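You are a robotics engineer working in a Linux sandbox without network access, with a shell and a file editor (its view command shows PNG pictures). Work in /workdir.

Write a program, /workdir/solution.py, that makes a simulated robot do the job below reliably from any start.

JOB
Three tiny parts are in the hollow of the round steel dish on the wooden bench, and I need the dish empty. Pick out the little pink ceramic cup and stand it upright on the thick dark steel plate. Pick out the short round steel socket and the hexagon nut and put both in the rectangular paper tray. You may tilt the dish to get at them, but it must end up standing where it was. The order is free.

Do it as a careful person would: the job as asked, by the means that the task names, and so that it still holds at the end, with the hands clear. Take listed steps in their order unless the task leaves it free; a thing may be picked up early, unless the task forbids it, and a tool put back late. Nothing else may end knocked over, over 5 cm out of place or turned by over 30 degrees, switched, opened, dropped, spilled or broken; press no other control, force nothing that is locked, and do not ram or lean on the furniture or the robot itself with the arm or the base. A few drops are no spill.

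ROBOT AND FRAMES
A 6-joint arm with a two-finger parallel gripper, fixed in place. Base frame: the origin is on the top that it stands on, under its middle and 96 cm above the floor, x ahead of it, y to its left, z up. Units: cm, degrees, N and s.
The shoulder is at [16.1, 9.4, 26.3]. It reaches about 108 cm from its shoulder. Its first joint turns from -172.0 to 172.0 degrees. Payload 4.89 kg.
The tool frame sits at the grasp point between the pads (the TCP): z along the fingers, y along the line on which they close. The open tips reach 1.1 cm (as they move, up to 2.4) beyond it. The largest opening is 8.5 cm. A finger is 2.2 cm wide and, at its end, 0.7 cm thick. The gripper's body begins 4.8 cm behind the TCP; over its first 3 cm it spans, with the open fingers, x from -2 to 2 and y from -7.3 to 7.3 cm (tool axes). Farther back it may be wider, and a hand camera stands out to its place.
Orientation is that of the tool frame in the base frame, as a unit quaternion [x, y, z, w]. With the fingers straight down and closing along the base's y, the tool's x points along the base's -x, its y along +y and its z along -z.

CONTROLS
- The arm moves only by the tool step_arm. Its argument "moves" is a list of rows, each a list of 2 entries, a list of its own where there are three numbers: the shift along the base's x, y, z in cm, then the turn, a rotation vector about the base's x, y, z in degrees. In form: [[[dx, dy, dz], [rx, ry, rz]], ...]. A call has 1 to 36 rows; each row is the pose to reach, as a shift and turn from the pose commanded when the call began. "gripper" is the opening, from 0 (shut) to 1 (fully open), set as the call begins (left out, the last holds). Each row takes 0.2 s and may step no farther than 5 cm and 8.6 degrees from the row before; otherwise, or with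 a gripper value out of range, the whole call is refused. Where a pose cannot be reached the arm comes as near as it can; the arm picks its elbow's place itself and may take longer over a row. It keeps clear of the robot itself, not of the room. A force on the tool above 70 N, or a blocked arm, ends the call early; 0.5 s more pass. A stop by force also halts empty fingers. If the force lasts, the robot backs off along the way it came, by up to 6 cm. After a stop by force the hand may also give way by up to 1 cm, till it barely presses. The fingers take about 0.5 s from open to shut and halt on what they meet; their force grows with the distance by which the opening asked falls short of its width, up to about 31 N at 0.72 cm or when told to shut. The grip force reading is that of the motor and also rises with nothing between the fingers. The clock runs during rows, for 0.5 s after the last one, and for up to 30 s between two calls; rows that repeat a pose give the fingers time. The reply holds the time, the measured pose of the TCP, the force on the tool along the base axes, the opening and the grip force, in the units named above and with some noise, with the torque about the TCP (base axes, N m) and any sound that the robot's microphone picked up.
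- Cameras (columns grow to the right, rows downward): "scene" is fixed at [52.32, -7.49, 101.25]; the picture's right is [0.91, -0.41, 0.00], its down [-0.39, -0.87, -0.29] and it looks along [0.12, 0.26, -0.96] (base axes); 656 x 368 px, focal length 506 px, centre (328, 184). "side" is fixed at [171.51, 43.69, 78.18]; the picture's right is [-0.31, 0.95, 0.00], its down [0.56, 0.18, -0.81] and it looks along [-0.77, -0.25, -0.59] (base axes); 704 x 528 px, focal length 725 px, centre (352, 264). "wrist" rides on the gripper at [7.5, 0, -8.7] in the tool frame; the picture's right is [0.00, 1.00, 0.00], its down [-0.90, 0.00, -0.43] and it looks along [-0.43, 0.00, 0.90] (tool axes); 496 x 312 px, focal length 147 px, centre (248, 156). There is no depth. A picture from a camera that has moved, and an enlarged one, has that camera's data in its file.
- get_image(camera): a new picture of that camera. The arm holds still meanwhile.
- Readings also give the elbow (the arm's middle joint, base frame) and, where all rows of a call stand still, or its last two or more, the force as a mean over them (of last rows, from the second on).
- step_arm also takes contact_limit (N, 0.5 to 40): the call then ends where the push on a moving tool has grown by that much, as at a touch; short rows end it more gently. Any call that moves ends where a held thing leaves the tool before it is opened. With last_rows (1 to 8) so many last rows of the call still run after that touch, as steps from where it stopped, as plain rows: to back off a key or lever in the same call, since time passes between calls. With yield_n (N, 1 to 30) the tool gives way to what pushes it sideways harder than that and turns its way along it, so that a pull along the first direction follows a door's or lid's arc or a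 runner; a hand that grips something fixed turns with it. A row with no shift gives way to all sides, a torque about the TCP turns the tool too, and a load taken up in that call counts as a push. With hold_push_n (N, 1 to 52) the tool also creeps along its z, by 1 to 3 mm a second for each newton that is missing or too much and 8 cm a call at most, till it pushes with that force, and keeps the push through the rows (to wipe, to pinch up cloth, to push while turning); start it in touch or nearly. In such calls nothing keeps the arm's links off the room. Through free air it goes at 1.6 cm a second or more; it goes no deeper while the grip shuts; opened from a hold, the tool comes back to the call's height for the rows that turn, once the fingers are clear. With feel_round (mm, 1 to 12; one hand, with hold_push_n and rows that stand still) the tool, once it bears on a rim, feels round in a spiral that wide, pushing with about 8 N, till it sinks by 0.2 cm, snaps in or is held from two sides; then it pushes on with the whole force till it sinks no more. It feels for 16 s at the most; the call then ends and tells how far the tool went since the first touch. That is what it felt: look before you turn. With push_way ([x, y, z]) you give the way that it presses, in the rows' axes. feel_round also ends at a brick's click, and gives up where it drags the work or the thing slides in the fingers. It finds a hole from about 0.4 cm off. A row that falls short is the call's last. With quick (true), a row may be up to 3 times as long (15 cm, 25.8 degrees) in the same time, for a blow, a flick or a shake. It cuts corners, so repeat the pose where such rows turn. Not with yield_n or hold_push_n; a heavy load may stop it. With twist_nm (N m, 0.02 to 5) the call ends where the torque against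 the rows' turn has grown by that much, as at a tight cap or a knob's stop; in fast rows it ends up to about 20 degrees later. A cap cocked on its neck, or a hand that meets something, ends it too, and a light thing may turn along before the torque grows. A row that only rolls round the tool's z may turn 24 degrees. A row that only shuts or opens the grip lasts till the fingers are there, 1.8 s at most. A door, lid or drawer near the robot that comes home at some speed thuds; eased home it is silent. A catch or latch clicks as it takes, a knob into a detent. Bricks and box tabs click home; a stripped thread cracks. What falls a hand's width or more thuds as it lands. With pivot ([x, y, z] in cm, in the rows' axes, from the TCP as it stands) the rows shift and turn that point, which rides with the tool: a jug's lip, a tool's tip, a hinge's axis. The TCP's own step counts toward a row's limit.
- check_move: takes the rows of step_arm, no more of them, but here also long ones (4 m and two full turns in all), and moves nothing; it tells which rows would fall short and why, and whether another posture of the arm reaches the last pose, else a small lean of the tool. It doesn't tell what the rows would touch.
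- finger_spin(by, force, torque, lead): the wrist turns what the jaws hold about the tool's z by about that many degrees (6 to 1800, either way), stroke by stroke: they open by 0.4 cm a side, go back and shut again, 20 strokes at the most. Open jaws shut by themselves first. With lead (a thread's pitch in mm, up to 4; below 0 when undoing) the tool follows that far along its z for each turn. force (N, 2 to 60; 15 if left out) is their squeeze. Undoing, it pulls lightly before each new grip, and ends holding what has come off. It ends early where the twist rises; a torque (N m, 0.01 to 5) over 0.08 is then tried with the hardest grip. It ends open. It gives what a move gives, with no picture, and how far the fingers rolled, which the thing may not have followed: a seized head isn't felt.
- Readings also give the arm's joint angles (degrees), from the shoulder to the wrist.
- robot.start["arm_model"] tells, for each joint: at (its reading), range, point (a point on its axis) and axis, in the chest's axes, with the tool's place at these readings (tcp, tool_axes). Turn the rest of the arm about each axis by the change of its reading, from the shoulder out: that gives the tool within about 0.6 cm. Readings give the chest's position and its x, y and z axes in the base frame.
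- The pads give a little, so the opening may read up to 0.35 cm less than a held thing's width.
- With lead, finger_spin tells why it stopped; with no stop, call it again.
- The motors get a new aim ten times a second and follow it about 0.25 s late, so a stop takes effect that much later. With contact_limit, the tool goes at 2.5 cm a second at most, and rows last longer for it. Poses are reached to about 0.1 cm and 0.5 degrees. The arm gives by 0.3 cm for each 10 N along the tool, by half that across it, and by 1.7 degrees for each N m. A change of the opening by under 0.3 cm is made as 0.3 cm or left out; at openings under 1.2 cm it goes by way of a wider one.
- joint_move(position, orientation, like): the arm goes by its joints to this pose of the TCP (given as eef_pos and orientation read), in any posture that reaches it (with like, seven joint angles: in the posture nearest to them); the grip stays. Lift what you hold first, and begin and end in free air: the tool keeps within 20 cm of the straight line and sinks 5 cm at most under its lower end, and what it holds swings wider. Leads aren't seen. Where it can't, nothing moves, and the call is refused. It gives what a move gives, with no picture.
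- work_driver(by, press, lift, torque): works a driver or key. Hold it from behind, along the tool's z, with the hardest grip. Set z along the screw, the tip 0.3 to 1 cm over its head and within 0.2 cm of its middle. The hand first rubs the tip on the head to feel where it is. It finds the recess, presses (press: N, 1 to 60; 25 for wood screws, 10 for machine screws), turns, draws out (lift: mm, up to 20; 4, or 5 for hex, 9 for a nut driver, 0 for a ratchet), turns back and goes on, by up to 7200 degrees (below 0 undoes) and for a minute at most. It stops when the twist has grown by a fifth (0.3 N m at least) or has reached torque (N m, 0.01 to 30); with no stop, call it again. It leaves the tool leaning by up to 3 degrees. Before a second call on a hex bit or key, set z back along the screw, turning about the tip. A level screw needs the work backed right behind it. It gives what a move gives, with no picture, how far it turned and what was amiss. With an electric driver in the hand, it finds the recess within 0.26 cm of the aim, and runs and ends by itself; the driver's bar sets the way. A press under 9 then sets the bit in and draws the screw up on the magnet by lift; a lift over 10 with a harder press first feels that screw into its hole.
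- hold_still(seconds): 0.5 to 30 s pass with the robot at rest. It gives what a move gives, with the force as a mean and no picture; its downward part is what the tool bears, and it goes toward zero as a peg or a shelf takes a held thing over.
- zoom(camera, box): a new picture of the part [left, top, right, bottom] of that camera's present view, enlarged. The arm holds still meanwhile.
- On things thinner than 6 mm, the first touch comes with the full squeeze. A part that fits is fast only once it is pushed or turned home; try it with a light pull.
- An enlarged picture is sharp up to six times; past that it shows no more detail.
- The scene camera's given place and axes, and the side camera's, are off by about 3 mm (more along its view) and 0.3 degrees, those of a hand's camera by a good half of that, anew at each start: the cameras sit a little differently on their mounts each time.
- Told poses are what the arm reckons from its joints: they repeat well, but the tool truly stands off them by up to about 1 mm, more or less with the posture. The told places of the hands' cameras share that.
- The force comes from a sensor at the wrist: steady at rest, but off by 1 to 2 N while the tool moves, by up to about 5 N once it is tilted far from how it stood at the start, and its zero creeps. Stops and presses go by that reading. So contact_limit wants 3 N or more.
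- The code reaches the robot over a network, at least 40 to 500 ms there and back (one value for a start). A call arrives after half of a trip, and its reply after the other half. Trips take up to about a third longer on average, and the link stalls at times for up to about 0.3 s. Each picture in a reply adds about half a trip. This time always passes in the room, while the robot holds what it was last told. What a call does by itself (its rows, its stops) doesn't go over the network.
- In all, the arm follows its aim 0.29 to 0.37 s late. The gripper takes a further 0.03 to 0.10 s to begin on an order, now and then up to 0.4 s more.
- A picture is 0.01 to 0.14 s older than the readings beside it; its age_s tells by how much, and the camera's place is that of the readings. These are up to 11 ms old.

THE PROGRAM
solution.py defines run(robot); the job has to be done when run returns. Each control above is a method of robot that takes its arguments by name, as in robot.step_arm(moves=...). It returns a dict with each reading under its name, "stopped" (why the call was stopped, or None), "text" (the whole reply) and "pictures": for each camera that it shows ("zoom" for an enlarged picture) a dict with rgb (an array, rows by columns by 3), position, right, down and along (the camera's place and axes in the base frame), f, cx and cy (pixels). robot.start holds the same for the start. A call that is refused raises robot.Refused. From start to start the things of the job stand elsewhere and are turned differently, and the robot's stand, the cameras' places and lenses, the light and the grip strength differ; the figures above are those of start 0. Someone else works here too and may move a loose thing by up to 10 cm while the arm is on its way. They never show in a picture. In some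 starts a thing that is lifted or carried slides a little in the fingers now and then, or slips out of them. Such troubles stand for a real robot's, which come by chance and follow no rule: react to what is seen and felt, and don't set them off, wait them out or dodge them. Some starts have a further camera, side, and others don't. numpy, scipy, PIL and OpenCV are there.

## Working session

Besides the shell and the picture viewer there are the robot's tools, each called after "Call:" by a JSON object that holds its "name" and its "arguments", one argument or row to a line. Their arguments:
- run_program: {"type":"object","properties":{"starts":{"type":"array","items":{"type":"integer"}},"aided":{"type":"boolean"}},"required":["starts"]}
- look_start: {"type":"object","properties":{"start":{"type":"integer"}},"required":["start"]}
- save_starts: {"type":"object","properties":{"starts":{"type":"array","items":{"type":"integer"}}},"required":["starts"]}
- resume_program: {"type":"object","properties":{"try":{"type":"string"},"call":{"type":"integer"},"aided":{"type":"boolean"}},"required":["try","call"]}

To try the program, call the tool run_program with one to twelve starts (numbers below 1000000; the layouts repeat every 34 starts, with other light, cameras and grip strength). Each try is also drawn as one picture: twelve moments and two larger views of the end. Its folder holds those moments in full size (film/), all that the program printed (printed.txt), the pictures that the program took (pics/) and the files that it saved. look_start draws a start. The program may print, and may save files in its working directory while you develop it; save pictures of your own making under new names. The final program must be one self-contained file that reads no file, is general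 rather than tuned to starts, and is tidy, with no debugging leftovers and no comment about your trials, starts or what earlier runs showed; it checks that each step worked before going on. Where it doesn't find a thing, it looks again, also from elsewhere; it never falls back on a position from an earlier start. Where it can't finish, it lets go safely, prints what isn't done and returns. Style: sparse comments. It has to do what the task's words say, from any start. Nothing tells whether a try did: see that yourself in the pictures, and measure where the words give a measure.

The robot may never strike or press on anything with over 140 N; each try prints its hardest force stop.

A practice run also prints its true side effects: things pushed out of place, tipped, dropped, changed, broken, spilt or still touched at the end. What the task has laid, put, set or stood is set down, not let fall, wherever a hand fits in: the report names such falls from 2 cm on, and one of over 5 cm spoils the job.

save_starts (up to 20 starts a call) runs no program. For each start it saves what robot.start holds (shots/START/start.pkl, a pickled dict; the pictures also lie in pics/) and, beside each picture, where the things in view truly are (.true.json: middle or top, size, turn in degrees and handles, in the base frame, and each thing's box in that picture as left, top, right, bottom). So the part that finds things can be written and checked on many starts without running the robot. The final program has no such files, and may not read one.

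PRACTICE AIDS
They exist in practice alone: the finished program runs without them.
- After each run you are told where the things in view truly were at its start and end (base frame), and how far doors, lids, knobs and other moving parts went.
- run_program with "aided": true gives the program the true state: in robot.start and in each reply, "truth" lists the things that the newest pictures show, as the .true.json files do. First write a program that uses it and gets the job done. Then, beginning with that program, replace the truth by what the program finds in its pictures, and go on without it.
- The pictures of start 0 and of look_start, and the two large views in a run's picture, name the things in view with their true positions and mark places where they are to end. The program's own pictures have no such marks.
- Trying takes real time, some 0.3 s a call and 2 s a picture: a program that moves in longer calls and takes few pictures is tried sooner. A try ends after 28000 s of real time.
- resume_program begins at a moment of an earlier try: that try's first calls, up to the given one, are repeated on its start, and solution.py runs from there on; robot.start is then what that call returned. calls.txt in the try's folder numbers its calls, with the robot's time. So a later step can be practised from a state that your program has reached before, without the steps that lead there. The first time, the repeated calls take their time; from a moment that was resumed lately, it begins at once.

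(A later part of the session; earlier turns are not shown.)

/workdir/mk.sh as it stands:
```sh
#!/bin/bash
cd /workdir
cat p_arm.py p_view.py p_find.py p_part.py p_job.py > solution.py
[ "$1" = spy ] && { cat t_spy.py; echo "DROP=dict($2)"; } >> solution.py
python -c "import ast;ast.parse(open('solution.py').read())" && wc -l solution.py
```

```bash
cd /workdir && cat p_find.py p_part.py
```

```text
DISH_FLOOR, DISH_RIM = (6.2, 1.4), (7.38, 4.2)
PLATE_HALF, PLATE_TOP = (8.0, 4.5), 1.2
TRAY_HALF, TRAY_TOP, TRAY_FLOOR = (6.5, 5.0), 5.0, 0.4
JUG_FOOT, JUG_RIM, JUG_HANDLE = (4.6, 0.0), (5.9, 14.5), 10.5
RIMS = {"dish": DISH_RIM[1], "plate": PLATE_TOP, "tray": TRAY_TOP}


def holder_outline(kind, place):
    """A place is x, y, the height of the bench and the turn."""
    foot, yaw = place[:3], place[3]
    if kind == "dish":
        return joined(circle(foot + z * UP, r, 80) for r, z in (DISH_FLOOR, DISH_RIM))
    if kind == "plate":
        return rectangle(foot + PLATE_TOP * UP, yaw, PLATE_HALF, 0.1)
    return rectangle(foot + TRAY_TOP * UP, yaw, np.subtract(TRAY_HALF, 0.1), 1.0)


def beyond(kind, points, place):
    """How far points lie outside a holder's rim, seen from above."""
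    d = points - place[:3]
    if kind == "dish":
        return np.hypot(d[..., 0], d[..., 1]) - DISH_RIM[0]
    half = PLATE_HALF if kind == "plate" else TRAY_HALF
    return np.maximum(abs(d @ unit(place[3])) - half[0], abs(d @ unit(place[3] + 90)) - half[1])


def hidden(holders, eye, points, margin):
    """Which points the holders hide from this eye."""
    rays = (eye - points) / (eye - points)[..., 2:]
    gaps = [beyond(kind, points + rays * np.maximum(place[2] + height - points[..., 2:], 0), place)
            for kind, place in holders.items() for height in np.linspace(0, RIMS[kind], 3)]
    return np.min(gaps, axis=0) < margin


def specks(views, holders, cells, margin):
    """Which cells of a grid are in sight, and are not wood in any view that has them in sight."""
    sights = np.array([view.shows(cells) & ~hidden(holders, view.eye, cells, margin) for view in views])
    wood = np.array([ndimage.minimum_filter(view.read(view.wood, cells, 1), 3) > 0.5 for view in views])
    return sights.any(0) & ~(sights & wood).any(0)


def best(fits):
    return max(fits, key=lambda fit: fit[0])


def climb(score, start, steps):
    """A nearby maximum of score over the entries whose step is not zero."""
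    free = np.diag(steps)[np.flatnonzero(steps)]
    simplex = np.r_[np.zeros((1, len(free))), np.eye(len(free))]
    top = optimize.minimize(lambda u: -score(start + u @ free), simplex[0], method="Nelder-Mead",
                            options=dict(initial_simplex=simplex, xatol=0.04, fatol=1e-3, maxfev=150))
    return -top.fun, start + top.x @ free


def peaks(scores, count, spacing):
    tops = np.flatnonzero(scores == ndimage.maximum_filter(scores, spacing))
    return [np.unravel_index(k, scores.shape) for k in tops[np.argsort(-scores.flat[tops])[:count]]]


def fit_holder(kind, views, place, free_height=False, blurs=(0.5, 0.2, 0.06)):
    for blur in blurs:
        steps = (blur + 0.05) * np.array([1, 1, 3 * free_height, 8 * (kind != "dish")])
        score, place = climb(lambda p: np.mean([v.support(holder_outline(kind, p), blur) for v in views]),
                             place, steps)
    return score, place


def find_holder(kind, views, centre, radius, heights, others=()):
    """The best match as (score, place): the edges of its rim, with wood round it and none inside."""
    patch, guesses = grid(np.zeros(3), 10.4, 0.4), []
    for z in heights:
        cells = grid(np.r_[centre[:2], z + RIMS[kind]], radius + 10, 0.4)
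        wood = np.mean([v.read(v.wood, cells, 0.5) for v in views], axis=0)
        edges = [np.mean([v.support((cells[..., None, :], unit(a)), 0.3) for v in views], axis=0) for a in (0, 45)]
        free = flat_distance(cells.T, centre).T < radius
        for other in set(others) - {kind}:
            free &= beyond(other, cells, others[other]) > 2
        for yaw in [0] if kind == "dish" else range(0, 180, 6):
            out = beyond(kind, patch, np.array([0, 0, 0, yaw]))
            rim, facing = np.exp(-(out / 0.3) ** 2), np.arctan2(*np.gradient(out))
            follows = sum(cv2.filter2D(edge, -1, -wave(2 * facing) * rim / rim.sum())
                          for edge, wave in zip(edges, (np.cos, np.sin)))
            ring, inside = abs(out - 1) < 0.7, abs(out + 1.3) < 1
            apart = 0.6 + 0.4 * cv2.filter2D(wood, -1, ring / ring.sum() - inside / inside.sum())
            match = follows * apart * free
            guesses += [(match[k], apart[k], np.r_[cells[k][:2], z, yaw]) for k in peaks(match, 4, 25)]
    fits, tried = [], []
    for _, apart, place in sorted(guesses, key=lambda g: -g[0]):
        if len(tried) < 4 and all(flat_distance(place, p) > 5 for p in tried):
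            tried.append(place)
            score, place = fit_holder(kind, views, place, len(heights) > 1)
            fits.append((score * apart, place))
    return best(fits)


def find_bench(views, z, centre):
    """Its four sides as (outward direction, offset), and those that may have the wall behind them."""
    cells = grid(np.r_[centre[:2], z], 80, 0.4)
    tops, borders, holes = [], [], []
    for view in views:
        seen = ndimage.binary_erosion(view.shows(cells), iterations=2)
        wood, light = view.read(view.wood, cells) > 0.5, view.read(view.tint, cells, 9)[..., 0]
        labels, count = ndimage.label(ndimage.binary_opening(wood, iterations=3))
        if count:
            top = ndimage.binary_fill_holes(labels == 1 + np.bincount(labels.flat)[1:].argmax())
            tops.append(cells[top])
            borders.append(cells[top & seen & ~ndimage.binary_erosion(top)])
        dots = (light == ndimage.minimum_filter(light, 9)) & (light < view.wood_tint[0] - 0.7)
        holes += [p for p in cells[dots] if view.read(view.wood, circle(p, 1.6, 12)[0], 0.8).min() > 0.5]
    top, border = np.concatenate(tops), np.concatenate(borders)
    yaw = max(np.arange(0, 180, 0.25), key=lambda a: (np.histogram(border @ unit(a), 500, (-200, 200))[0] ** 2).sum())
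    sides = []
    for n in unit(yaw + np.arange(0, 360, 90)):
        outermost, edge = np.percentile(top @ n, 99.9), border @ n
        edge = edge[abs(edge - outermost) < 2.5]
        sides.append((n, np.percentile(edge, 35) if len(edge) > 40 else outermost))
    # The dog holes run along the front edge.
    counts = [sum(offset - hole @ n < 11 for hole in holes) for n, offset in sides]
    front = int(np.argmax(counts))
    return sides, [sides[front - 2]] if counts[front] >= 2 else sides


def lens_error(view, tcp, rotation):
    """How far the wrist camera sits from its told place, by the outline of the open fingers."""
    corners = np.array([[1.1, 4.95, 0.3], [1.1, 4.95, 1.1], [1.1, 4.25, 1.1], [-1.1, 4.25, 1.1], [-1.1, 4.25, -2.4]])
    points, strokes = joined(line(a * [1, side, 1], b * [1, side, 1], 10)
                             for side in (-1, 1) for a, b in zip(corners, corners[1:]))
    error = np.zeros(3)
    for blur in (0.3, 0.12, 0.04):
        score, error = climb(lambda e: view.support((tcp + (points - e) @ rotation.T, strokes @ rotation.T), blur),
                             error, np.full(3, blur))
    return score, error


def find_jug(views, holders):
    """The clear jug shows as wood that is a little darker and greener inside its outline than outside."""
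    feet, spokes = grid(holders["dish"][:3], 50, 0.8).reshape(-1, 3), unit(np.arange(0, 360, 12))
    feet = feet[np.all([beyond(kind, feet, place) > 4 for kind, place in holders.items()], axis=0), None]
    stands = {}
    for view in views:
        facing = ((view.eye - feet) * (spokes - 0.09 * UP)).sum(-1, keepdims=True) > JUG_FOOT[0]
        outline = feet + np.where(facing, *(r * spokes + z * UP for r, z in (JUG_FOOT, JUG_RIM)))
        shade = np.dstack([cv2.GaussianBlur(view.tint @ np.float32([1, 0, 5]), (0, 0), 0.8), view.wood])
        inner, outer = (view.read(shade, outline + side * spokes) for side in (-0.9, 0.9))
        on_wood = np.minimum(inner[..., 1], outer[..., 1]) > 0.7
        contrast = np.clip((outer - inner)[..., 0] / 0.15, -1, 1) * on_wood
        terms = np.mean([contrast, on_wood], axis=-1) * on_wood.mean(-1)
        # Of the pictures from one stand, only the one that shows most of a place counts.
        earlier = stands.get(tuple(view.eye.round()), terms)
        stands[tuple(view.eye.round())] = np.where(terms[1] > earlier[1], terms, earlier)
    evidence, weight = sum(stands.values())
    scores = evidence / (weight + 0.6)
    return scores.max(), feet[scores.argmax(), 0]


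# Profiles as (distance from the middle, radius), and the radii of the bore at both ends.
SHAPES = {"cup": ([(-2.3, 0.87), (0.5, 0.87), (1.35, 0.69), (2.3, 0.58)], (0.63, 0.34)),
          "socket": ([(-1.35, 0.88), (1.35, 0.88)], (0.63, 0.63)),
          "nut": ([(-0.33, 0.85), (0.33, 0.85)], (0.42, 0.42))}
# Points spread through a part's core: across in cm, along in half lengths.
CORE = 0.55 * np.sqrt((np.arange(30) % 7 + 0.5) / 7)[:, None] * unit(137.5 * np.arange(30))
CORE[:, 2] = np.linspace(-0.7, 0.7, 30)


def half_length(kind):
    return SHAPES[kind][0][-1][0]


def girth_radius(kind):
    return SHAPES[kind][0][0][1]


@dataclass
class Part:
    """Yaw is the way a lying part's top points, or the way a flat of a standing part faces."""
    kind: str
    foot: np.ndarray
    yaw: float
    lying: bool
    score: float = 0.0

    @property
    def rise(self):
        return girth_radius(self.kind) if self.lying else half_length(self.kind)

    @property
    def middle(self):
        return self.foot + self.rise * UP

    @property
    def axes(self):
        ahead, left = unit(self.yaw), unit(self.yaw + 90)
        return np.array([-UP, left, ahead] if self.lying else [ahead, left, UP])

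    def span(self, skew):
        """Its width between fingers that are turned by this much from lying along it."""
        across, along = abs(unit(skew)[:2])
        return 1.8 * across + 2 * half_length(self.kind) * along

    def distance(self, points):
        """From its side to these points, seen from above."""
        d = (points - self.foot) * [1, 1, 0]
        reach = self.lying * max(half_length(self.kind) - 0.5, 0)
        d = d - np.clip(d @ unit(self.yaw), -reach, reach)[..., None] * unit(self.yaw)
        return np.linalg.norm(d, axis=-1) - 0.95


def ring(radius, axes, hexagon):
    """Spokes, normals and strokes of a circle or a hexagon round the third axis."""
    angles = np.arange(7.5, 360, 15)
    facing = np.round(angles / 60) * 60 if hexagon else angles
    spokes = radius * unit(angles) / np.cos(np.radians(angles - facing))[:, None]
    return spokes @ axes, unit(facing) @ axes, radius * np.radians(15) * unit(facing + 90) @ axes


def part_outline(kind, middle, axes, eye):
    (profile, bores), pieces = SHAPES[kind], []
    for (height, radius), bore in zip((profile[0], profile[-1]), bores):
        centre = middle[..., None, :] + height * axes[2]
        end_seen = height * (eye - centre) @ axes[2] > 0
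        spokes, normals, strokes = ring(radius, axes, kind == "nut")
        seen = end_seen | (((eye - centre - spokes) * normals).sum(-1) > 0)
        pieces.append((centre + spokes, strokes * seen[..., None]))
        if end_seen.any():
            spokes, _, strokes = ring(bore, axes, kind == "socket")
            pieces.append((centre + spokes, strokes * end_seen[..., None]))
    if kind != "nut":
        side = np.cross(eye - middle, axes[2])
        ribs = [sign * side / (np.linalg.norm(side, axis=-1, keepdims=True) + 1e-9) for sign in (-1, 1)]
    else:
        ribs = [1.1 * spoke for spoke in unit(np.arange(90, 271, 60)) @ axes if axes[0, 2] < -0.9]
    for rib in ribs:
        corners = [middle + height * axes[2] + radius * rib for height, radius in profile]
        pieces += [line(a, b, 7) for a, b in zip(corners, corners[1:])]
    return joined(pieces)


def likeness(views, kind, middle, axes, blur):
    """How well a part of this kind would explain the views, by its edges and by its colour or its glints."""
    core, scores = middle[..., None, :] + CORE * [1, 1, half_length(kind)] @ axes, []
    mirror = kind == "socket" and abs(axes[2, 2]) < 0.3
    for view in views:
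        pink = view.read(view.pink, core).mean(-1)
        glints = np.minimum(view.read(view.tint, core)[..., 0].std(-1) / (0.2 if mirror else 0.12), 1)
        score = view.support(part_outline(kind, middle, axes, view.eye), blur)
        score *= pink if kind == "cup" else glints * (1 - 0.7 * pink)
        if mirror:
            # The flanks of a lying socket mirror the wood, so its grey back has to show where it is.
            score = (score + 0.1 * glints) * (1 - view.read(view.wood, core).mean(-1)) ** 2 - 0.08
        scores.append(score)
    best_two = np.sort(scores, axis=0)[-2:]
    return 0.75 * best_two[0] + 0.25 * best_two[-1]


def fit_part(views, part, blurs=(0.12, 0.04)):
    def moved(place, score=0.0):
        return Part(part.kind, place[:3], place[3], part.lying, score)

    place = np.r_[part.foot, part.yaw]
    for blur in blurs:
        steps = (blur + 0.03) * np.array([1, 1, 0, 100 * (part.lying or part.kind != "cup")])
        score, place = climb(lambda p: likeness(views, part.kind, moved(p).middle, moved(p).axes, blur), place, steps)
    return moved(place, score)


def candidates(views, kind, feet):
    """The best fits of one kind of part, standing and lying, at any of these points."""
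    found, turns = [], ([0], range(0, 360, 20)) if kind == "cup" else ([0, 20, 40], range(0, 180, 20))
    for lying, yaws in zip((False, True), turns) if len(feet) else ():
        trials = [Part(kind, feet, yaw, lying) for yaw in yaws]
        scores = np.array([likeness(views, kind, t.middle, t.axes, 0.16) for t in trials])
        for _ in range(2):
            turn, k = np.unravel_index(scores.argmax(), scores.shape)
            flips = (0, 180) if lying and kind == "cup" else (0,)
            found += [fit_part(views, Part(kind, feet[k], yaws[turn] + flip, lying)) for flip in flips]
            scores[:, np.linalg.norm(feet - feet[k], axis=1) < 1.5] = -1
    return found
```

```bash
cd /workdir && cat p_job.py
```

```text
FLOORS = {"dish": DISH_FLOOR[1], "plate": PLATE_TOP, "tray": TRAY_FLOOR, "bench": 0.0}
TARGETS = {"cup": "plate", "socket": "tray", "nut": "tray"}
HOVER, ARM_GAP, TIGHT = 10.5, 0.8, -0.15
# Least match scores.
HOLDER_SURE, HOLDER_FOUND, HOLDER_SEEN = 0.5, 0.43, 0.3
JUG_FOUND, JUG_SEEN, PART_SEEN = 0.42, 0.25, 0.22
PART_FOUND = {"dish": 0.22, "plate": 0.29, "tray": 0.25, "bench": 0.23}


class Bench:
    """What is known to stand on the bench."""

    def __init__(self):
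        self.z, self.jug = None, None
        self.holders, self.parts = {}, {}
        self.sides, self.walls, self.mirages = [], [], []
        self.first_views, self.first_holders = [], {}

    def holder_of(self, point):
        return next((k for k, place in self.holders.items() if beyond(k, point, place) < -0.3), "bench")

    def kinds_in(self, holder):
        return [kind for kind, part in self.parts.items() if self.holder_of(part.foot) == holder]

    def done(self, kind):
        return kind in self.kinds_in(TARGETS[kind]) and not (kind == "cup" and self.parts[kind].lying)

    def bare(self, cells, margin):
        """Which cells of a grid lie this far from the edges and the holders, on wood that had no marks."""
        gaps = [offset - cells @ n for n, offset in self.sides]
        gaps += [beyond(kind, cells, place) for kind, place in self.holders.items()]
        if self.jug is not None:
            gaps.append(np.linalg.norm(cells - self.jug, axis=-1) - 9)
        marks = ndimage.binary_dilation(specks(self.first_views, self.first_holders, cells, 1), iterations=3)
        return ~marks & (np.min(gaps, axis=0) > margin)

    def new_spots(self, views, centre, radius):
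        """Where small things have come to lie on bare wood, nearest first."""
        cells = grid(np.r_[centre[:2], self.z], radius, 0.3)
        labels, count = ndimage.label(self.bare(cells, 0.5) & specks(views, self.holders, cells + 0.6 * UP, 0.5))
        blobs = [cells[labels == k + 1] for k in range(count)]
        spots = [blob.mean(0) for blob in blobs if len(blob) >= 5 and np.ptp(blob, axis=0).max() < 7]
        return sorted(spots, key=lambda spot: flat_distance(spot, centre))

    def confirm(self, kind, view, near):
        """The place of the tray or the plate if this view shows it there, and not the other one; else None."""
        fits = {k: find_holder(k, [view], near, 8, [self.z], self.holders) for k in ("tray", "plate")}
        match, place = fits.pop(kind)
        edges, place = fit_holder(kind, [view], place)
        return place if edges > HOLDER_SURE and match > best(fits.values())[0] + 0.07 else None

    def identify(self, views, kinds, feet, sure):
        """The parts that the views show at any of these points, each place given to its best match."""
        found = {}
        fits = [part for kind in kinds for part in candidates(views, kind, feet)
                if part.score > sure and all(flat_distance(part.foot, spot) > 0.6 for spot in self.mirages)]
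        for part in sorted(fits, key=lambda p: -p.score):
            if part.kind not in found and all(p.distance(part.foot) > 0.4 for p in found.values()):
                found[part.kind] = part
        return found

    def room(self, pose, width, skip=None):
        """The least gap between the hand and what rises from the bench."""
        rotation = tool_axes(pose[3:])
        points, tip = pose[:3] + hand_points(width) @ rotation.T, pose[:3] + TIP * rotation[:, 2]
        height, gaps = points[:, 2] - self.z, []
        for kind, place in self.holders.items():
            out = beyond(kind, points, place)
            if kind == "plate":
                gaps.append(np.maximum(out, 8 * (height - PLATE_TOP) + 1))
            else:
                # The whole hand stays on one side of the sloping wall.
                inward = np.interp(height, [FLOORS[kind], RIMS[kind]], [-1.25, -0.3]) - out
                inside = beyond(kind, tip, place) < -0.8
                gaps.append(np.maximum(inward if inside else -inward - 0.7, height - RIMS[kind]))
        for part in self.parts.values():
            if part.kind != skip:
                gaps.append(np.maximum(part.distance(points), points[:, 2] - part.foot[2] - 2 * part.rise))
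        if self.jug is not None:
            # The side of the handle isn't known, so all of its reach counts as a tight place.
            out = np.interp(flat_distance(points.T, self.jug), [0, 7, JUG_HANDLE, 99], [-7, 0, 0.3, 89])
            gaps.append(np.maximum(out, height - JUG_RIM[1]))
        return np.min(gaps)

    def entry(self, pose, width, skip=None):
        """Where to come down for this pose, as (room, pose): under a rim the fingers slide in from the side."""
        shifts = (0, -2, 2) if self.holder_of(pose[:3]) == "bench" else (0,)
        starts = [shifted(pose, shift * unit(pose[3])) for shift in shifts]
        return best((min(1.2, *(self.room(raised(start, start[2] + dz), width, skip) for dz in range(5))), start)
                    for start in starts)

    def arm_gap(self, pose, links):
        """The least gap between the arm and the things, or between arm or hand and the wall."""
        hand = pose[:3] + hand_points(FULL_OPEN) @ tool_axes(pose[3:]).T
        centres, radii = map(np.array, zip(*links))
        things = [(beyond(kind, centres, place), RIMS[kind]) for kind, place in self.holders.items()]
        if self.jug is not None:
            things.append((flat_distance(centres.T, self.jug) - JUG_HANDLE, JUG_RIM[1]))
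        gaps = [np.hypot(out.clip(0), (centres[:, 2] - self.z - top).clip(0)) - radii for out, top in things]
        gaps += [offset - np.r_[hand @ n, centres @ n + radii] for n, offset in self.walls]
        return np.concatenate(gaps).min()


@dataclass
class Hold:
    """A part in the fingers, with its middle and axes in the tool frame."""
    kind: str
    lay: bool
    grasp: np.ndarray
    width: float
    middle: np.ndarray
    axes: np.ndarray

    @classmethod
    def of(cls, part, grasp, width=1.8):
        rotation = tool_axes(grasp[3:])
        return cls(part.kind, part.lying, grasp, width, (part.middle - grasp[:3]) @ rotation, part.axes @ rotation)

    @property
    def opening(self):
        return round(self.width + 1.1, 1)

    @property
    def upright_pitch(self):
        """The hand's pitch at which the part would stand; None if it can't be stood from this grip."""
        x, y, z = self.axes[2]
        pitch = np.degrees(np.arctan2(-x, -z))
        return pitch if abs(y) < 0.3 and abs(pitch) < 52 else None

    def resting(self, spot, angles):
        """The pose at which the part, or else the hand, meets the ground at this spot."""
        rotation = tool_axes(angles)
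        middle, steep = rotation @ self.middle, min(abs(rotation[2] @ self.axes[2]), 1)
        part_below = girth_radius(self.kind) * np.sqrt(1 - steep ** 2) + half_length(self.kind) * steep - middle[2]
        hand_below = -(hand_points(self.width) @ rotation[2]).min()
        return np.r_[(spot - middle)[:2], spot[2] + max(part_below, hand_below), angles]


def grasp_pose(part, heading, pitch, shift):
    """The pads' lowest corner stays just off the ground, and their overlap is centred on the part."""
    gap, tilt = 0.15 + 0.12 * part.rise, np.radians(abs(pitch)) + 1e-6
    bite = part.rise + 0.15 - gap
    ahead = min(bite / np.sin(tilt), 2.2) / np.cos(tilt) / 2 - bite * np.tan(tilt)
    side = 1 if pitch >= 0 else -1
    corner = part.foot + gap * UP + (shift - side * ahead) * unit(heading)
    if part.kind == "cup" and part.lying:
        corner -= 0.3 * (unit(part.yaw) @ unit(heading)) * unit(heading)
    return np.r_[corner - tool_axes([heading, pitch, 0]) @ [1.1 * side, 0, TIP], heading, pitch, 0]


class Job:
    def __init__(self, robot):
        self.robot, self.arm, self.bench = robot, Arm(robot), Bench()
        self.mount = View(robot.start["pictures"]["wrist"]), self.arm.pose[:3], self.arm.rotation
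        self.lens_error, self.hold = np.zeros(3), None
        self.last_held, self.lost_at, self.snags, self.fallen = {}, {}, [], set()
        self.tries = dict.fromkeys(TARGETS, 0)

    # Moving

    def posture_gap(self, pose):
        links = self.arm.links(pose)
        return self.bench.arm_gap(pose, links) if links else -np.inf

    def way_to(self, goal):
        """The lowest way that stays in reach and off everything, as a list of poses; None if there is none."""
        bench, here, width = self.bench, self.arm.pose, round(self.arm.width, 1)
        room = min(1.8, bench.room(here, width) - 0.2, bench.room(goal, width) - 0.2)
        gap = min(ARM_GAP - 0.4, self.posture_gap(here) - 0.3)
        for inward, level in itertools.product((0, 12), (HOVER, 14, 20, 26)):
            up, over = (raised(p, max(p[2], bench.z + level)) for p in (here, goal))
            stops = [up, *(shifted(p, -inward * unit(self.arm.azimuth(p))) for p in (up, over)), over, goal]
            way = [a for a, b in itertools.pairwise(stops) if abs(a - b).max() > 0.5 < abs(a - here).max()] + [goal]
            poses = [p for a, b in zip([here] + way, way) for p in self.arm.path(a, b, 3)]
            if all(bench.room(p, width) >= room for p in poses) and all(self.posture_gap(p) >= gap for p in poses[::2]):
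                return way
        return None

    def feasible(self, options, width, skip=None):
        """The options (cost, pose) that leave hand and arm room, cheapest first."""
        rated = [(cost + 1.5 * max(0, 1 - room), pose) for cost, pose in options
                 if (room := self.bench.room(pose, width, skip)) > TIGHT]
        rated.sort(key=lambda option: option[0])
        return (option for option in rated if self.posture_gap(option[1]) > ARM_GAP)

    def approach(self, options, width, skip=None):
        """Go to the best option, or hover over it if it lies low; None if there is no way to any."""
        for _, pose in itertools.islice(self.feasible(options, width, skip), 40):
            room, entry = self.bench.entry(pose, width, skip)
            way = room > TIGHT and self.way_to(raised(entry, max(pose[2], self.bench.z + HOVER)))
            if way and self.arm.can_pass(*way, pose):
                for point in way:
                    self.go(point, 2.5 if self.hold else 3.5)
                return pose
        return None

    def reach(self, pose, stride, **options):
        """False if the hand met something on the way."""
        arrived = self.arm.move(pose, stride, **options)
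        if self.hold:
            self.last_held[self.hold.kind] = self.arm.pose[:3]
            if self.arm.width < 0.5:
                self.fallen.add(self.hold.kind)
                self.hold = None
                raise Trouble("it slipped from the fingers")
        elif not arrived:
            self.snags.append(pose)
        if self.arm.blocked:
            self.bench.walls = [(n, offset - 2) for n, offset in self.bench.walls]
            raise Trouble("the arm met something")
        return arrived

    def go(self, pose, stride, **options):
        if not self.reach(pose, stride, **options):
            raise Trouble("a move was cut short")

    def rise(self):
        if self.arm.pose[2] < self.bench.z + HOVER - 0.5:
            self.reach(raised(self.arm.pose, self.bench.z + HOVER), 1.5)

    # Looking

    def picture(self, point=None, radius=None):
        """A wrist picture, enlarged round the point if a radius is given."""
        rotation = self.arm.rotation
        if radius is None:
            view = View(self.robot.get_image(camera="wrist")["pictures"]["wrist"])
        else:
            first, tcp, axes = self.mount
            point = tcp + axes @ ((point[:3] - self.arm.pose[:3]) @ rotation)
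            half = max(radius * first.scale(point), 20)
            middle = np.clip(first.project(point), 8, first.size - 8)
            box = np.clip([middle - half, middle + half], 0, first.size)
            view = View(self.robot.zoom(camera="wrist", box=[int(v) for v in box.flat])["pictures"]["zoom"])
        view.eye += rotation @ self.lens_error
        return view

    def look(self, point, radius=None, others=(), height=22, back=4, apart=7):
        """Take a picture of this place from a stand that differs from the other views'."""
        out, point, options = self.arm.azimuth(point), np.r_[point[:2], self.bench.z + 1], []
        for pitch, roll in itertools.product((0, 10, 20, 30, 40, -12, -24), (0, -12, 12, -24, 24)):
            rotation = tool_axes([out, pitch, roll])
            for side, behind, above in itertools.product((-4, 4, 0, -9, 9), (0, 5, 10, 16, 24, -6, -12), (0, 5, 12)):
                lens = point + side * unit(out + 90) - (back + behind) * unit(out) + (height + above) * UP
                x, y, z = (point - lens) @ rotation
                if 0 < -x / z < 0.36 and abs(y / z) < 0.5 and all(flat_distance(lens, v.eye) > apart for v in others):
                    cost = 0.1 * (abs(abs(side) - 4) + abs(behind) + above) + 0.02 * (abs(pitch) + abs(roll))
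                    pose = np.r_[lens - rotation @ LENS, out, pitch, roll]
                    if pose[2] > self.bench.z + HOVER and self.bench.room(pose, FULL_OPEN) > 1.5:
                        cost += 2 * hidden(self.bench.holders, lens, circle(point, 1, 6)[0], 0).mean()
                        options.append((cost + 0.002 * flat_distance(pose, self.arm.pose), pose))
        if self.approach(options, FULL_OPEN) is None:
            raise Unreachable("there is no stand to look from")
        return self.picture(point, radius)

    def look_round(self, point, radius, count, **options):
        """Pictures from so many stands, or at least from two."""
        views = []
        while len(views) < count:
            try:
                views.append(self.look(point, radius, views, **options))
            except Unreachable:
                if len(views) < 2:
                    raise
                break
        return views

    def scene(self):
        return View(self.robot.get_image(camera="scene")["pictures"]["scene"])

    def map_bench(self, views):
        bench = self.bench
        bench.first_views, bench.first_holders = views, dict(bench.holders)
        bench.sides, walls = find_bench(views, bench.z, bench.holders["dish"])
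        bench.walls = [(n, offset) for n, offset in walls if offset - self.arm.hub @ n > 15]
        score, jug = find_jug(views, bench.holders)
        bench.jug = jug if score > JUG_SEEN else None
        return score, jug

    def find_dish(self):
        """Find the dish, and by it the height of the bench; returns the wide views taken."""
        bench, views = self.bench, [View(self.robot.start["pictures"]["scene"])]
        centre = views[0].cast(views[0].centre, 0)
        for turn in (15, -15, 0, None):
            score, dish = best(find_holder("dish", [view], centre, 75, range(-20, 13, 4)) for view in views[-2:])
            if score > HOLDER_FOUND:
                bench.z, bench.holders["dish"] = dish[2], dish
< truncated lines 290-381 >
...reak
        bench.parts = {kind: part for kind, part in bench.parts.items() if kind not in expected} | found
        return found

    def scan(self, kind, centre, strictness):
        """Look for a part on the open bench: widely first, then closely at whatever is new."""
        bench, views = self.bench, self.look_round(centre, 19, 3, height=28, apart=11)
        for spot in bench.new_spots(views, centre, 21)[:8] + [np.r_[centre[:2], bench.z]]:
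            feet = grid(spot, 2.7, 0.3).reshape(-1, 3)
            gaps = [beyond(holder, feet, place) for holder, place in bench.holders.items()]
            feet = feet[np.min(gaps + [part.distance(feet) - 0.5 for part in bench.parts.values()], axis=0) > 0]
            with suppress(Unreachable):
                views = self.look_round(spot, 6, 3) if len(feet) else []
                if found := bench.identify(views, [kind], feet, strictness * PART_FOUND["bench"]):
                    return found
        return {}

    def locate(self, kind):
        """Look where the part was last, then in all holders, then round them."""
        bench, known = self.bench, self.bench.parts.get(kind)
        near = known.foot if known else self.last_held.get(kind, bench.holders["dish"][:3])
        places = [(-0.3 if known else 8, "bench", near)]
        for holder, place in bench.holders.items():
            distance = beyond(holder, near, place)
            places += [(distance, holder, place), (distance + 30, "bench", place)]
        places.sort(key=lambda p: p[0])
        # A part that leans on something or is half hidden fits its outline poorly.
        for strictness, (_, holder, place) in itertools.product((1, 0.65), places):
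            with suppress(Unreachable):
                if holder == "bench":
                    bench.parts.pop(kind, None)
                    bench.parts.update(self.scan(kind, place, 0.65 if kind == "cup" else strictness))
                else:
                    self.inspect(holder, [k for k in TARGETS if k == kind or k not in bench.parts], strictness)
                if kind in bench.kinds_in(holder):
                    return bench.parts[kind]
        return None

    def measure_hold(self):
        """See how the part sits in the fingers; returns by how much that has changed."""
        hold, tcp, rotation = self.hold, self.arm.pose[:3], self.arm.rotation
        if hold.kind == "nut":
            return 0
        views = [self.picture(tcp + rotation @ hold.middle, 4.5)]

        def changed(down, ahead, tilt):
            turn = Rotation.from_euler("y", tilt, degrees=True).as_matrix()
            return hold.middle - down * rotation[2] + [ahead, 0, 0], hold.axes @ turn.T

        def score(change, blur):
            middle, axes = changed(*change)
            doubt = 0.01 * abs(change[0]) + 0.5 * change[1] ** 2 + 0.0015 * min(abs(change[2]), 40)
            return likeness(views, hold.kind, tcp + rotation @ middle, axes @ rotation.T, blur) - doubt

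        tilts = np.arange(-20, 21, 10)
        if hold.lay and hold.kind == "cup":
            tilts = np.r_[-35, tilts, 35, tilts + 180]
        guesses = [np.array([down, 0, tilt]) for down in np.arange(-0.6, 2.5, 0.2) for tilt in tilts]
        guesses.sort(key=lambda change: -score(change, 0.08))
        match, (down, _, tilt) = best(climb(lambda c: score(c, 0.04), guess, [0.1, 0.1, 4]) for guess in guesses[:4])
        if match < PART_SEEN:
            return 0
        down, tilt = down * (abs(down) > 0.5), tilt * (abs(tilt) > 8)
        hold.middle, hold.axes = changed(down, 0, tilt)
        return abs(down) + 0.05 * abs(tilt)

    # Handling

    def plate_options(self, hold):
        """Spots beside the weld bead."""
        place = self.bench.holders["plate"]
        for u, v, turn in itertools.product(np.linspace(-6, 6, 9), (-2.5, 2.5), (0, -25, 25, -60, 60, -90, 90)):
            spot = place[:3] + u * unit(place[3]) + v * unit(place[3] + 90) + PLATE_TOP * UP
            if hold.upright_pitch is not None:
                angles = [self.arm.azimuth(spot) + turn, hold.upright_pitch, 0]
                yield 0.004 * abs(turn) + 0.012 * u * u, hold.resting(spot, angles)

    def tray_options(self, hold):
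        place, now = self.bench.holders["tray"], self.arm.pose[3]
        out, pitch = self.arm.azimuth(place), hold.grasp[4] if abs(hold.grasp[4]) < 20 else 0
        shifts = [u * unit(place[3]) + v * unit(place[3] + 90) for u in (-2.4, 0, 2.4) for v in (-1.8, 0, 1.8)]
        shifts = [s for s in shifts if all(p.distance(place[:3] + s) > 1.7 for p in self.bench.parts.values())]
        leans = [(0, 0)] + [(lean, way) for lean in (9, 17, 25) for way in (90, 135, 180, 225, 270)]
        for (lean, way), heading in itertools.product(leans, place[3] + np.arange(0, 360, 30)):
            turn = np.radians(out + way - heading)
            angles = [heading, lean * np.cos(turn) if lean else pitch, lean * np.sin(turn)]
            pose = hold.resting(place[:3] + TRAY_FLOOR * UP, angles)
            cost = 0.03 * lean + 0.002 * abs(wrap(heading - out)) + 0.001 * abs(wrap(heading - now))
            for shift in shifts:
                yield cost + 0.3 * (not shift.any()), shifted(pose, shift)

    def can_turn_up(self, cup):
        """Whether a lying cup leaves ample room for a grip that is steep enough to stand it up."""
        steep = [(0, grasp_pose(cup, cup.yaw + turn, pitch, 0)) for turn, pitch in ((0, -52), (180, 46))]
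        return any(cost == 0 for cost, _ in self.feasible(steep, 3.3))

    def bench_options(self, hold):
        """Free spots to stand the cup on, or else to lay it on for a better grip."""
        cells, pitch = grid(self.bench.holders["dish"][:3], 42, 1), hold.upright_pitch
        for spot in cells[::4, ::4][self.bench.bare(cells, 7)[::4, ::4]]:
            out, radius = self.arm.azimuth(spot), flat_distance(spot, self.arm.hub)
            for turn in (0, -45, 45, -90, 90) if 42 < radius < 75 else ():
                angles = [out + turn, pitch or 0, 0]
                laid = Part("cup", spot, bearing(tool_axes(angles) @ hold.axes[2]), True)
                if pitch is not None or self.can_turn_up(laid):
                    cost = 0.03 * abs(radius - 56) + 0.02 * flat_distance(spot, hold.grasp) + 0.003 * abs(turn)
                    yield cost, hold.resting(spot, angles)

    def grip_cost(self, part, heading, pitch):
        """What is left to do with a part after it has been taken this way."""
        if part.kind != "cup":
            return 0.02 * abs(pitch) if abs(pitch) < 25 else np.inf
        hold = Hold.of(part, grasp_pose(part, heading, pitch, 0))
        option = next(self.feasible(self.plate_options(hold), hold.opening, "cup"), None)
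        if option:
            return 0.02 * abs(pitch) + option[0]
        return 0.02 * abs(pitch) + (np.inf if not part.lying else 6 if hold.upright_pitch is None else 3)

    def grasp_options(self, part, skew):
        out, costs = self.arm.azimuth(part.foot), {}
        if part.lying:
            turns = {skew, 180 - skew, 180 + skew, -skew % 360}
            pitches = (0, 12, -12, 22, -22) + (() if skew else (40, 46, -45, -52, -58))
            shifts = np.arange(-4, 5) * 0.3
        else:
            turns, pitches, shifts = range(0, 360, 10), (0, 8, 16, 24, 31, 37, 42, -8, -16), np.arange(-3, 4) * 0.3
        for turn, pitch in itertools.product(turns, pitches):
            heading, key = part.yaw + turn, (turn * part.lying, pitch)
            if key not in costs:
                costs[key] = self.grip_cost(part, heading, pitch)
            off_flats = abs(wrap(turn - 30, 60)) * (part.kind == "nut" and not part.lying)
            snags = sum(flat_distance(snag, part.foot) < 5 and abs(wrap(snag[3:5] - [heading, pitch])).max() < 15
                        for snag in self.snags)
            cost = costs[key] + 0.002 * abs(wrap(heading - out)) + 0.015 * off_flats + 4 * snags
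            for shift in shifts if cost < np.inf else ():
                yield cost + 0.9 * abs(shift), grasp_pose(part, heading, pitch, shift)

    def pick(self, part):
        arm = self.arm
        for skew, spare in [(0, 1.5), (0, 0.8)] + [(90, 1.0), (18, 0.7), (72, 0.7), (36, 0.7), (54, 0.7)] * part.lying:
            opening = round(part.span(skew) + spare, 1)
            arm.grip(opening)
            grasp = self.approach(self.grasp_options(part, skew), opening, part.kind)
            if grasp is not None:
                break
        else:
            raise Trouble("there is no room for the fingers")
        sideways = self.bench.entry(grasp, opening, part.kind)[1] - grasp
        self.close_in(part, grasp, sideways)
        arm.grip(0)
        if arm.width < 0.5:
            self.bench.mirages.append(part.foot)
        if not part.span(90 * (skew > 45)) - 0.5 < arm.width < part.span(skew) + 0.4:
            raise Trouble("the fingers missed it")
        self.hold = Hold.of(part, arm.pose, round(arm.width, 1))
        self.hold.middle[1] = 0
        del self.bench.parts[part.kind]
        self.bench.mirages.clear()
        if sideways.any():
            self.go(raised(arm.pose + sideways, arm.pose[2] + 0.3), 0.5)
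        self.rise()
        middle = self.hold.middle
        if self.measure_hold() and np.linalg.norm(self.hold.middle - middle) > 1:
            raise Trouble("it slid in the fingers")

    def close_in(self, part, grasp, sideways):
        """Lower the open fingers round a part while watching that it stays."""
        # A part that is found again just where it was lost from sight may only be hidden from the hand.
        insist = part.kind in self.lost_at and flat_distance(self.lost_at.pop(part.kind), part.foot) < 0.4
        for above in (2 * part.rise + 1.5, 0):
            if not self.reach(raised(grasp + sideways, grasp[2] + above), 1, contact_limit=4):
                if self.arm.pose[2] > grasp[2] + part.rise:
                    raise Trouble("the hand met something")
                grasp[2] = self.arm.pose[2] + 0.15
                self.go(grasp + sideways, 1)
            view, across = self.picture(part.middle, 4), self.arm.rotation[:, 1]
            seen = fit_part([view], part)
            shift = np.linalg.norm(view.project(seen.middle) - view.project(part.middle)) / view.scale(part.middle)
            if seen.score > 0.6 * PART_SEEN and shift < 0.5:
                grasp[:3] += (seen.foot - part.foot) @ across * across
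            elif not insist:
                self.lost_at[part.kind] = part.foot
                raise Trouble("it is not seen where it was")
        if sideways.any():
            self.go(grasp, 0.5, contact_limit=4)
        if part.rise < 1:
            # A low part needs the tips right by the ground, so that is found by touch.
            self.arm.move(shifted(grasp, -0.6 * UP), 0.2, contact_limit=3)
            self.arm.move(shifted(self.arm.pose, 0.25 * UP))

    def put(self):
        hold, holder, confirmed = self.hold, TARGETS[self.hold.kind], False
        for tolerance in (0.4, 0.4, 0.7, 1.0, 1.3):
            pose = self.approach((self.plate_options if holder == "plate" else self.tray_options)(hold), hold.opening)
            if pose is None:
                break
            slid = self.measure_hold()
            moved = 0 if confirmed else self.track(holder, [self.picture(self.bench.holders[holder], 15)])
            confirmed = moved > 3 and self.refind(holder) < 1
            if moved < tolerance and not slid and self.set_down(pose):
                return
        pose = self.approach(self.bench_options(hold), hold.opening) if holder == "plate" else None
        if pose is None or not self.set_down(pose):
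            raise Trouble("it could not be set down")

    def set_down(self, pose):
        """False, with the part still held, if the ground isn't felt at about the height of this pose."""
        if self.reach(raised(pose, pose[2] + 2.1), 1, contact_limit=4):
            self.lower_and_open(pose[2] - 2)
        self.withdraw()
        return not self.hold

    def lower_and_open(self, lowest):
        arm, hold = self.arm, self.hold
        if self.reach(raised(arm.pose, lowest), 0.25, contact_limit=3):
            return
        spot, axis = arm.pose[:3] + arm.rotation @ hold.middle, arm.rotation @ hold.axes[2]
        spot[2] = self.bench.z + FLOORS[self.bench.holder_of(spot)]
        arm.move(raised(arm.pose, arm.pose[2] + 0.12))
        arm.grip(hold.opening)
        self.hold = None
        self.last_held[hold.kind] = spot
        self.fallen.discard(hold.kind)
        self.bench.parts[hold.kind] = Part(hold.kind, spot, bearing(axis), bool(axis[2] < 0.7))

    def withdraw(self):
        self.rise()
        if not self.hold:
            self.arm.grip(FULL_OPEN)

    def let_go(self):
        """Put a held part back where it was taken, or else where it is, and get the open hand clear."""
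        for attempt in range(4):
            with suppress(Trouble, self.robot.Refused):
                if self.hold:
                    self.rise()
                    if attempt < 2:
                        self.approach([(0, self.hold.grasp)], self.hold.opening)
                    self.lower_and_open(self.bench.z)
                elif self.arm.width < FULL_OPEN - 0.5:
                    self.arm.grip(max(self.arm.width + 0.8, 2.9))
                self.withdraw()
                if not self.hold:
                    return

    # The job

    def is_due(self, kind):
        """A part that fell into its place is taken up once more and set down, if the fingers fit."""
        tries = self.tries[kind]
        return tries < 8 if not self.bench.done(kind) else kind in self.fallen and tries < 4

    def transfer(self, kind):
        part = self.locate(kind)
        if part is None:
            self.tries[kind] += 3
            raise Trouble("it was not found")
        if self.is_due(kind):
            self.pick(part)
            self.put()
            if self.bench.done(kind):
                self.inspect(TARGETS[kind], [kind])

    def check(self):
        """Look into every holder once more."""
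        self.inspect("dish", TARGETS, 1.15)
        for holder in ("plate", "tray"):
            self.inspect(holder, [])

    def work(self):
        self.survey()
        while due := [kind for kind in TARGETS if self.is_due(kind)]:
            kind = min(due, key=lambda k: self.tries[k] // 3)
            try:
                self.transfer(kind)
                if not any(map(self.is_due, TARGETS)):
                    self.check()
            except (Trouble, self.robot.Refused) as trouble:
                print(f"The {kind}: {trouble}.")
                self.let_go()
            self.tries[kind] += 1


def run(robot):
    job = Job(robot)
    try:
        job.work()
    except (Trouble, robot.Refused) as trouble:
        print(f"Stopped: {trouble}.")
    left = [kind for kind in TARGETS if not job.bench.done(kind)]
    print(f"Not in place: {', '.join(left)}." if left else "Done.")
```

```bash
cd /workdir && sed -n 280,385p p_job.py
```

```text
        return score, jug

    def find_dish(self):
        """Find the dish, and by it the height of the bench; returns the wide views taken."""
        bench, views = self.bench, [View(self.robot.start["pictures"]["scene"])]
        centre = views[0].cast(views[0].centre, 0)
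        for turn in (15, -15, 0, None):
            score, dish = best(find_holder("dish", [view], centre, 75, range(-20, 13, 4)) for view in views[-2:])
            if score > HOLDER_FOUND:
                bench.z, bench.holders["dish"] = dish[2], dish
                self.map_bench(views)
                if self.arm.pose[2] < bench.z + 20:
                    self.go(raised(self.arm.pose, bench.z + 21), 3.5)
                self.arm.grip(FULL_OPEN)
                views.append(self.look(dish, height=33))
                self.calibrate(views[-1])
                close = self.look_round(dish, 12, 2, height=28)
                score, dish = best(fit_holder("dish", close, dish + [0, 0, dz, 0], True) for dz in (-3, -1.5, 0, 1.5))
                if score > HOLDER_FOUND:
                    bench.z, bench.holders["dish"] = dish[2], dish
                    return views
            if turn is not None:
                out = self.arm.azimuth(centre) + turn
                self.go(np.r_[self.arm.hub + 55 * unit(out) + 30 * UP, out, 15, 0], 3.5)
                views += [self.scene(), self.picture()]
        raise Trouble("the dish was not found")

    def calibrate(self, view):
        score, error = lens_error(view, self.arm.pose[:3], self.arm.rotation)
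        if score > 0.4:
            self.lens_error += error
            view.eye += self.arm.rotation @ error

    def find(self, kind, views, hints=()):
        """Find the tray or the plate and confirm it from above; the views taken are added to those given."""
        bench, dish = self.bench, self.bench.holders["dish"]
        # A fan of places in front of the arm ranks above weak matches and below good ones.
        leads = [(HOLDER_FOUND, self.arm.hub + radius * unit(self.arm.azimuth(dish) + turn))
                 for radius, turn in ((38, 0), (38, 40), (38, -40), (65, 0), (65, 25), (65, -25))]
        fresh, visited, stands = [*views, *hints], [], []
        for _ in range(12):
            leads += [find_holder(kind, [view], dish, 60, [bench.z], bench.holders) for view in fresh]
            _, lead = best((score - 0.15 * sum(flat_distance(p, v) < 5 for v in visited), p) for score, p in leads)
            visited.append(lead)
            fresh = []
            with suppress(Unreachable):
                stands.append(self.look(lead, others=stands, height=35, back=14))
                fresh = [stands[-1], self.scene()]
                views += fresh
                if (place := bench.confirm(kind, stands[-1], lead)) is not None:
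                    bench.holders[kind] = place
                    return
        raise Trouble(f"the {kind} was not found")

    def survey(self):
        views = self.find_dish()
        hints = [View(picture) for camera, picture in self.robot.start["pictures"].items() if camera != "scene"]
        for kind in ("tray", "plate"):
            self.map_bench(views)
            self.find(kind, views, hints)
        score, jug = self.map_bench(views)
        if score < JUG_FOUND:
            with suppress(Unreachable):
                self.map_bench(views + [self.look(jug, height=38, back=8)])

    def track(self, kind, views):
        """Find a holder again near where it was; returns how far it is from there."""
        bench, old = self.bench, self.bench.holders[kind]
        fits = [fit_holder(kind, views, guess) for guess in (old, find_holder(kind, views, old, 12, [bench.z])[1])]
        score, place = best((score - 0.01 * flat_distance(old, place), place) for score, place in fits)
        if score < HOLDER_SEEN:
            return np.inf
        turn = wrap(place[3] - old[3], 180)
        if flat_distance(old, place) > 1:
            for part in (bench.parts[k] for k in bench.kinds_in(kind)):
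                part.foot = place[:3] + Rotation.from_euler("z", turn, degrees=True).apply(part.foot - old[:3])
        bench.holders[kind] = place
        return flat_distance(old, place) + 0.05 * abs(turn)

    def refind(self, kind):
        """Like track, but from above, and failing that all over the bench."""
        moved = self.track(kind, [self.look(self.bench.holders[kind], height=28)])
        if moved == np.inf:
            self.find(kind, [self.scene(), self.picture()])
        return moved

    def inspect(self, holder, kinds, strictness=1.0):
        """Look into a holder from two stands, and from a third if a part that should be there isn't seen."""
        bench, expected = self.bench, self.bench.kinds_in(holder)
        views = [self.look(bench.holders[holder], 10.5)]
        if self.track(holder, views) > 3:
            self.refind(holder)
            views = [self.look(bench.holders[holder], 10.5)]
        for _ in range(2):
            views.append(self.look(bench.holders[holder], 10.5, views))
            self.track(holder, views[-2:])
            place = bench.holders[holder]
            feet = grid(place[:3] + FLOORS[holder] * UP, 9, 0.3).reshape(-1, 3)
            feet = feet[beyond(holder, feet, place) < (-0.3 if holder == "plate" else -1.5)]
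            found = bench.identify(views, {*kinds, *expected}, feet, strictness * PART_FOUND[holder])
            if all(kind in found for kind in expected):
                break
        bench.parts = {kind: part for kind, part in bench.parts.items() if kind not in expected} | found
        return found

    def scan(self, kind, centre, strictness):
```

Call:
{"name": "run_program", "arguments": {
  "starts": [1160,1163,1170,1175],
  "aided": true
}}

```text
start 1160: the program ran to its end; ended at 226 s after 136 calls; force stops 0; side effects: none; picture: runs/032_start1160/film.png
truly, at the start (base frame, cm): ceramic nozzle middle [72.0, 0.3, -4.2], turned 0.0 degrees; thick steel plate middle [109.6, 11.5, -7.4], turned 40.0 degrees; socket middle [78.0, -1.7, -5.2], turned 0.0 degrees; paper tray middle [49.0, -14.0, -5.5], turned 157.0 degrees; nut middle [73.0, -4.7, -6.2], turned 0.0 degrees
truly, at the end (base frame, cm): ceramic nozzle middle [105.7, 11.5, -4.4], turned 37.0 degrees; thick steel plate middle [109.6, 11.5, -7.4], turned 40.0 degrees; socket middle [48.1, -15.8, -6.2], turned 71.0 degrees; paper tray middle [49.0, -14.0, -5.5], turned 157.0 degrees; nut middle [49.5, -12.5, -7.2], turned 8.0 degrees; steel parts dish middle [75.0, -1.7, -5.9], turned 0.0 degrees
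tray looks 2 [48.68, -14.15, -7.94, 157.73]
plate looks 2 [109.53, 11.51, -7.94, 39.57]
Done.

start 1163: the program ran to its end; ended at 262 s after 158 calls; force stops 0; side effects: none; picture: runs/032_start1163/film.png
truly, at the start (base frame, cm): ceramic nozzle middle [77.0, 4.6, -4.2], turned 0.0 degrees; thick steel plate middle [89.5, 21.7, -7.4], turned 170.0 degrees; socket middle [83.0, 2.6, -5.2], turned 0.0 degrees; paper tray middle [57.4, -1.5, -5.5], turned -37.0 degrees; nut middle [78.0, -0.4, -6.2], turned 0.0 degrees; steel parts dish middle [80.0, 2.6, -5.9], turned 0.0 degrees
truly, at the end (base frame, cm): ceramic nozzle middle [89.8, 24.2, -4.4], turned 47.0 degrees; thick steel plate middle [89.5, 21.7, -7.4], turned 170.0 degrees; socket middle [58.3, -0.5, -6.2], turned 10.0 degrees; paper tray middle [57.4, -1.5, -5.5], turned -37.0 degrees; nut middle [56.3, -3.0, -7.2], turned -6.0 degrees; steel parts dish middle [80.0, 2.6, -5.9], turned 0.0 degrees
tray looks 2 [57.36, -1.98, -7.82, 143.66]
plate looks 4 [89.37, 21.69, -7.82, 170.15]
MOVED socket [83.0, 2.6, -5.2] -> [80.1, 1.8, -5.2] tilt 0 in pick/approach tcp [82.91, 2.53, 2.63]
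The socket: it is not seen where it was.
Done.

start 1170: the program ran to its end; ended at 310 s after 349 calls; force stops 0; side effects: none; picture: runs/032_start1170/film.png
truly, at the start (base frame, cm): ceramic nozzle middle [22.0, -26.4, 3.8], turned -90.0 degrees; thick steel plate middle [31.2, -50.4, 0.6], turned 67.0 degrees; socket middle [20.0, -32.4, 2.8], turned -90.0 degrees; paper tray middle [31.8, 1.1, 2.5], turned -180.0 degrees; nut middle [17.0, -27.4, 1.8], turned -90.0 degrees; steel parts dish middle [20.0, -29.4, 2.1], turned -90.0 degrees
truly, at the end (base frame, cm): ceramic nozzle middle [33.5, -51.3, 3.6], turned -31.0 degrees; thick steel plate middle [31.2, -50.4, 0.6], turned 67.0 degrees; socket middle [31.4, 3.7, 1.8], turned 84.0 degrees; paper tray middle [31.8, 1.1, 2.5], turned -180.0 degrees; nut middle [29.2, -0.7, 0.8], turned -88.0 degrees; steel parts dish middle [20.0, -29.4, 2.1], turned -90.0 degrees
tray looks 4 [31.43, 0.73, 0.08, -0.42]
plate looks 2 [31.15, -50.25, 0.08, 66.29]
The socket: it slipped from the fingers.
SLIDE socket put/approach [-0.06  0.02  1.39] [-0.61  0.02  2.07] at [34.2, 0.4, 8.4] tilt 9 w 1.83
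SLIDE nut put/approach [-0.07  0.    2.57] [-1.51 -3.82  8.86] at [20.0, -26.6, 1.8] tilt 0 w 0.0
The nut: it slipped from the fingers.
Done.

start 1175: the program ran to its end; ended at 273 s after 156 calls; force stops 0; side effects: none; picture: runs/032_start1175/film.png
truly, at the start (base frame, cm): ceramic nozzle middle [72.0, 15.6, -4.2], turned 0.0 degrees; thick steel plate middle [95.1, 27.5, -7.4], turned -23.0 degrees; socket middle [78.0, 13.6, -5.2], turned 0.0 degrees; paper tray middle [65.0, -6.0, -5.5], turned 155.0 degrees; nut middle [73.0, 10.6, -6.2], turned 0.0 degrees; steel parts dish middle [75.0, 13.6, -5.9], turned 0.0 degrees
truly, at the end (base frame, cm): ceramic nozzle middle [94.2, 25.1, -4.4], turned 47.0 degrees; thick steel plate middle [95.1, 27.5, -7.4], turned -23.0 degrees; socket middle [65.6, -4.4, -6.2], turned 5.0 degrees; paper tray middle [65.0, -6.0, -5.5], turned 155.0 degrees; nut middle [64.2, -7.8, -7.2], turned 5.0 degrees; steel parts dish middle [75.0, 13.6, -5.9], turned 0.0 degrees
tray looks 4 [64.77, -6.08, -7.87, 154.76]
plate looks 2 [95.21, 27.36, -7.87, 156.82]
MOVED socket [78.0, 13.6, -5.2] -> [73.4, 14.8, -5.2] tilt 0 in pick/approach tcp [78.05, 13.54, 2.65]
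The socket: it is not seen where it was.
Done.
```

```bash
cd /workdir && ./mk.sh spy "nodish=1"
```

```text
1326 solution.py
```

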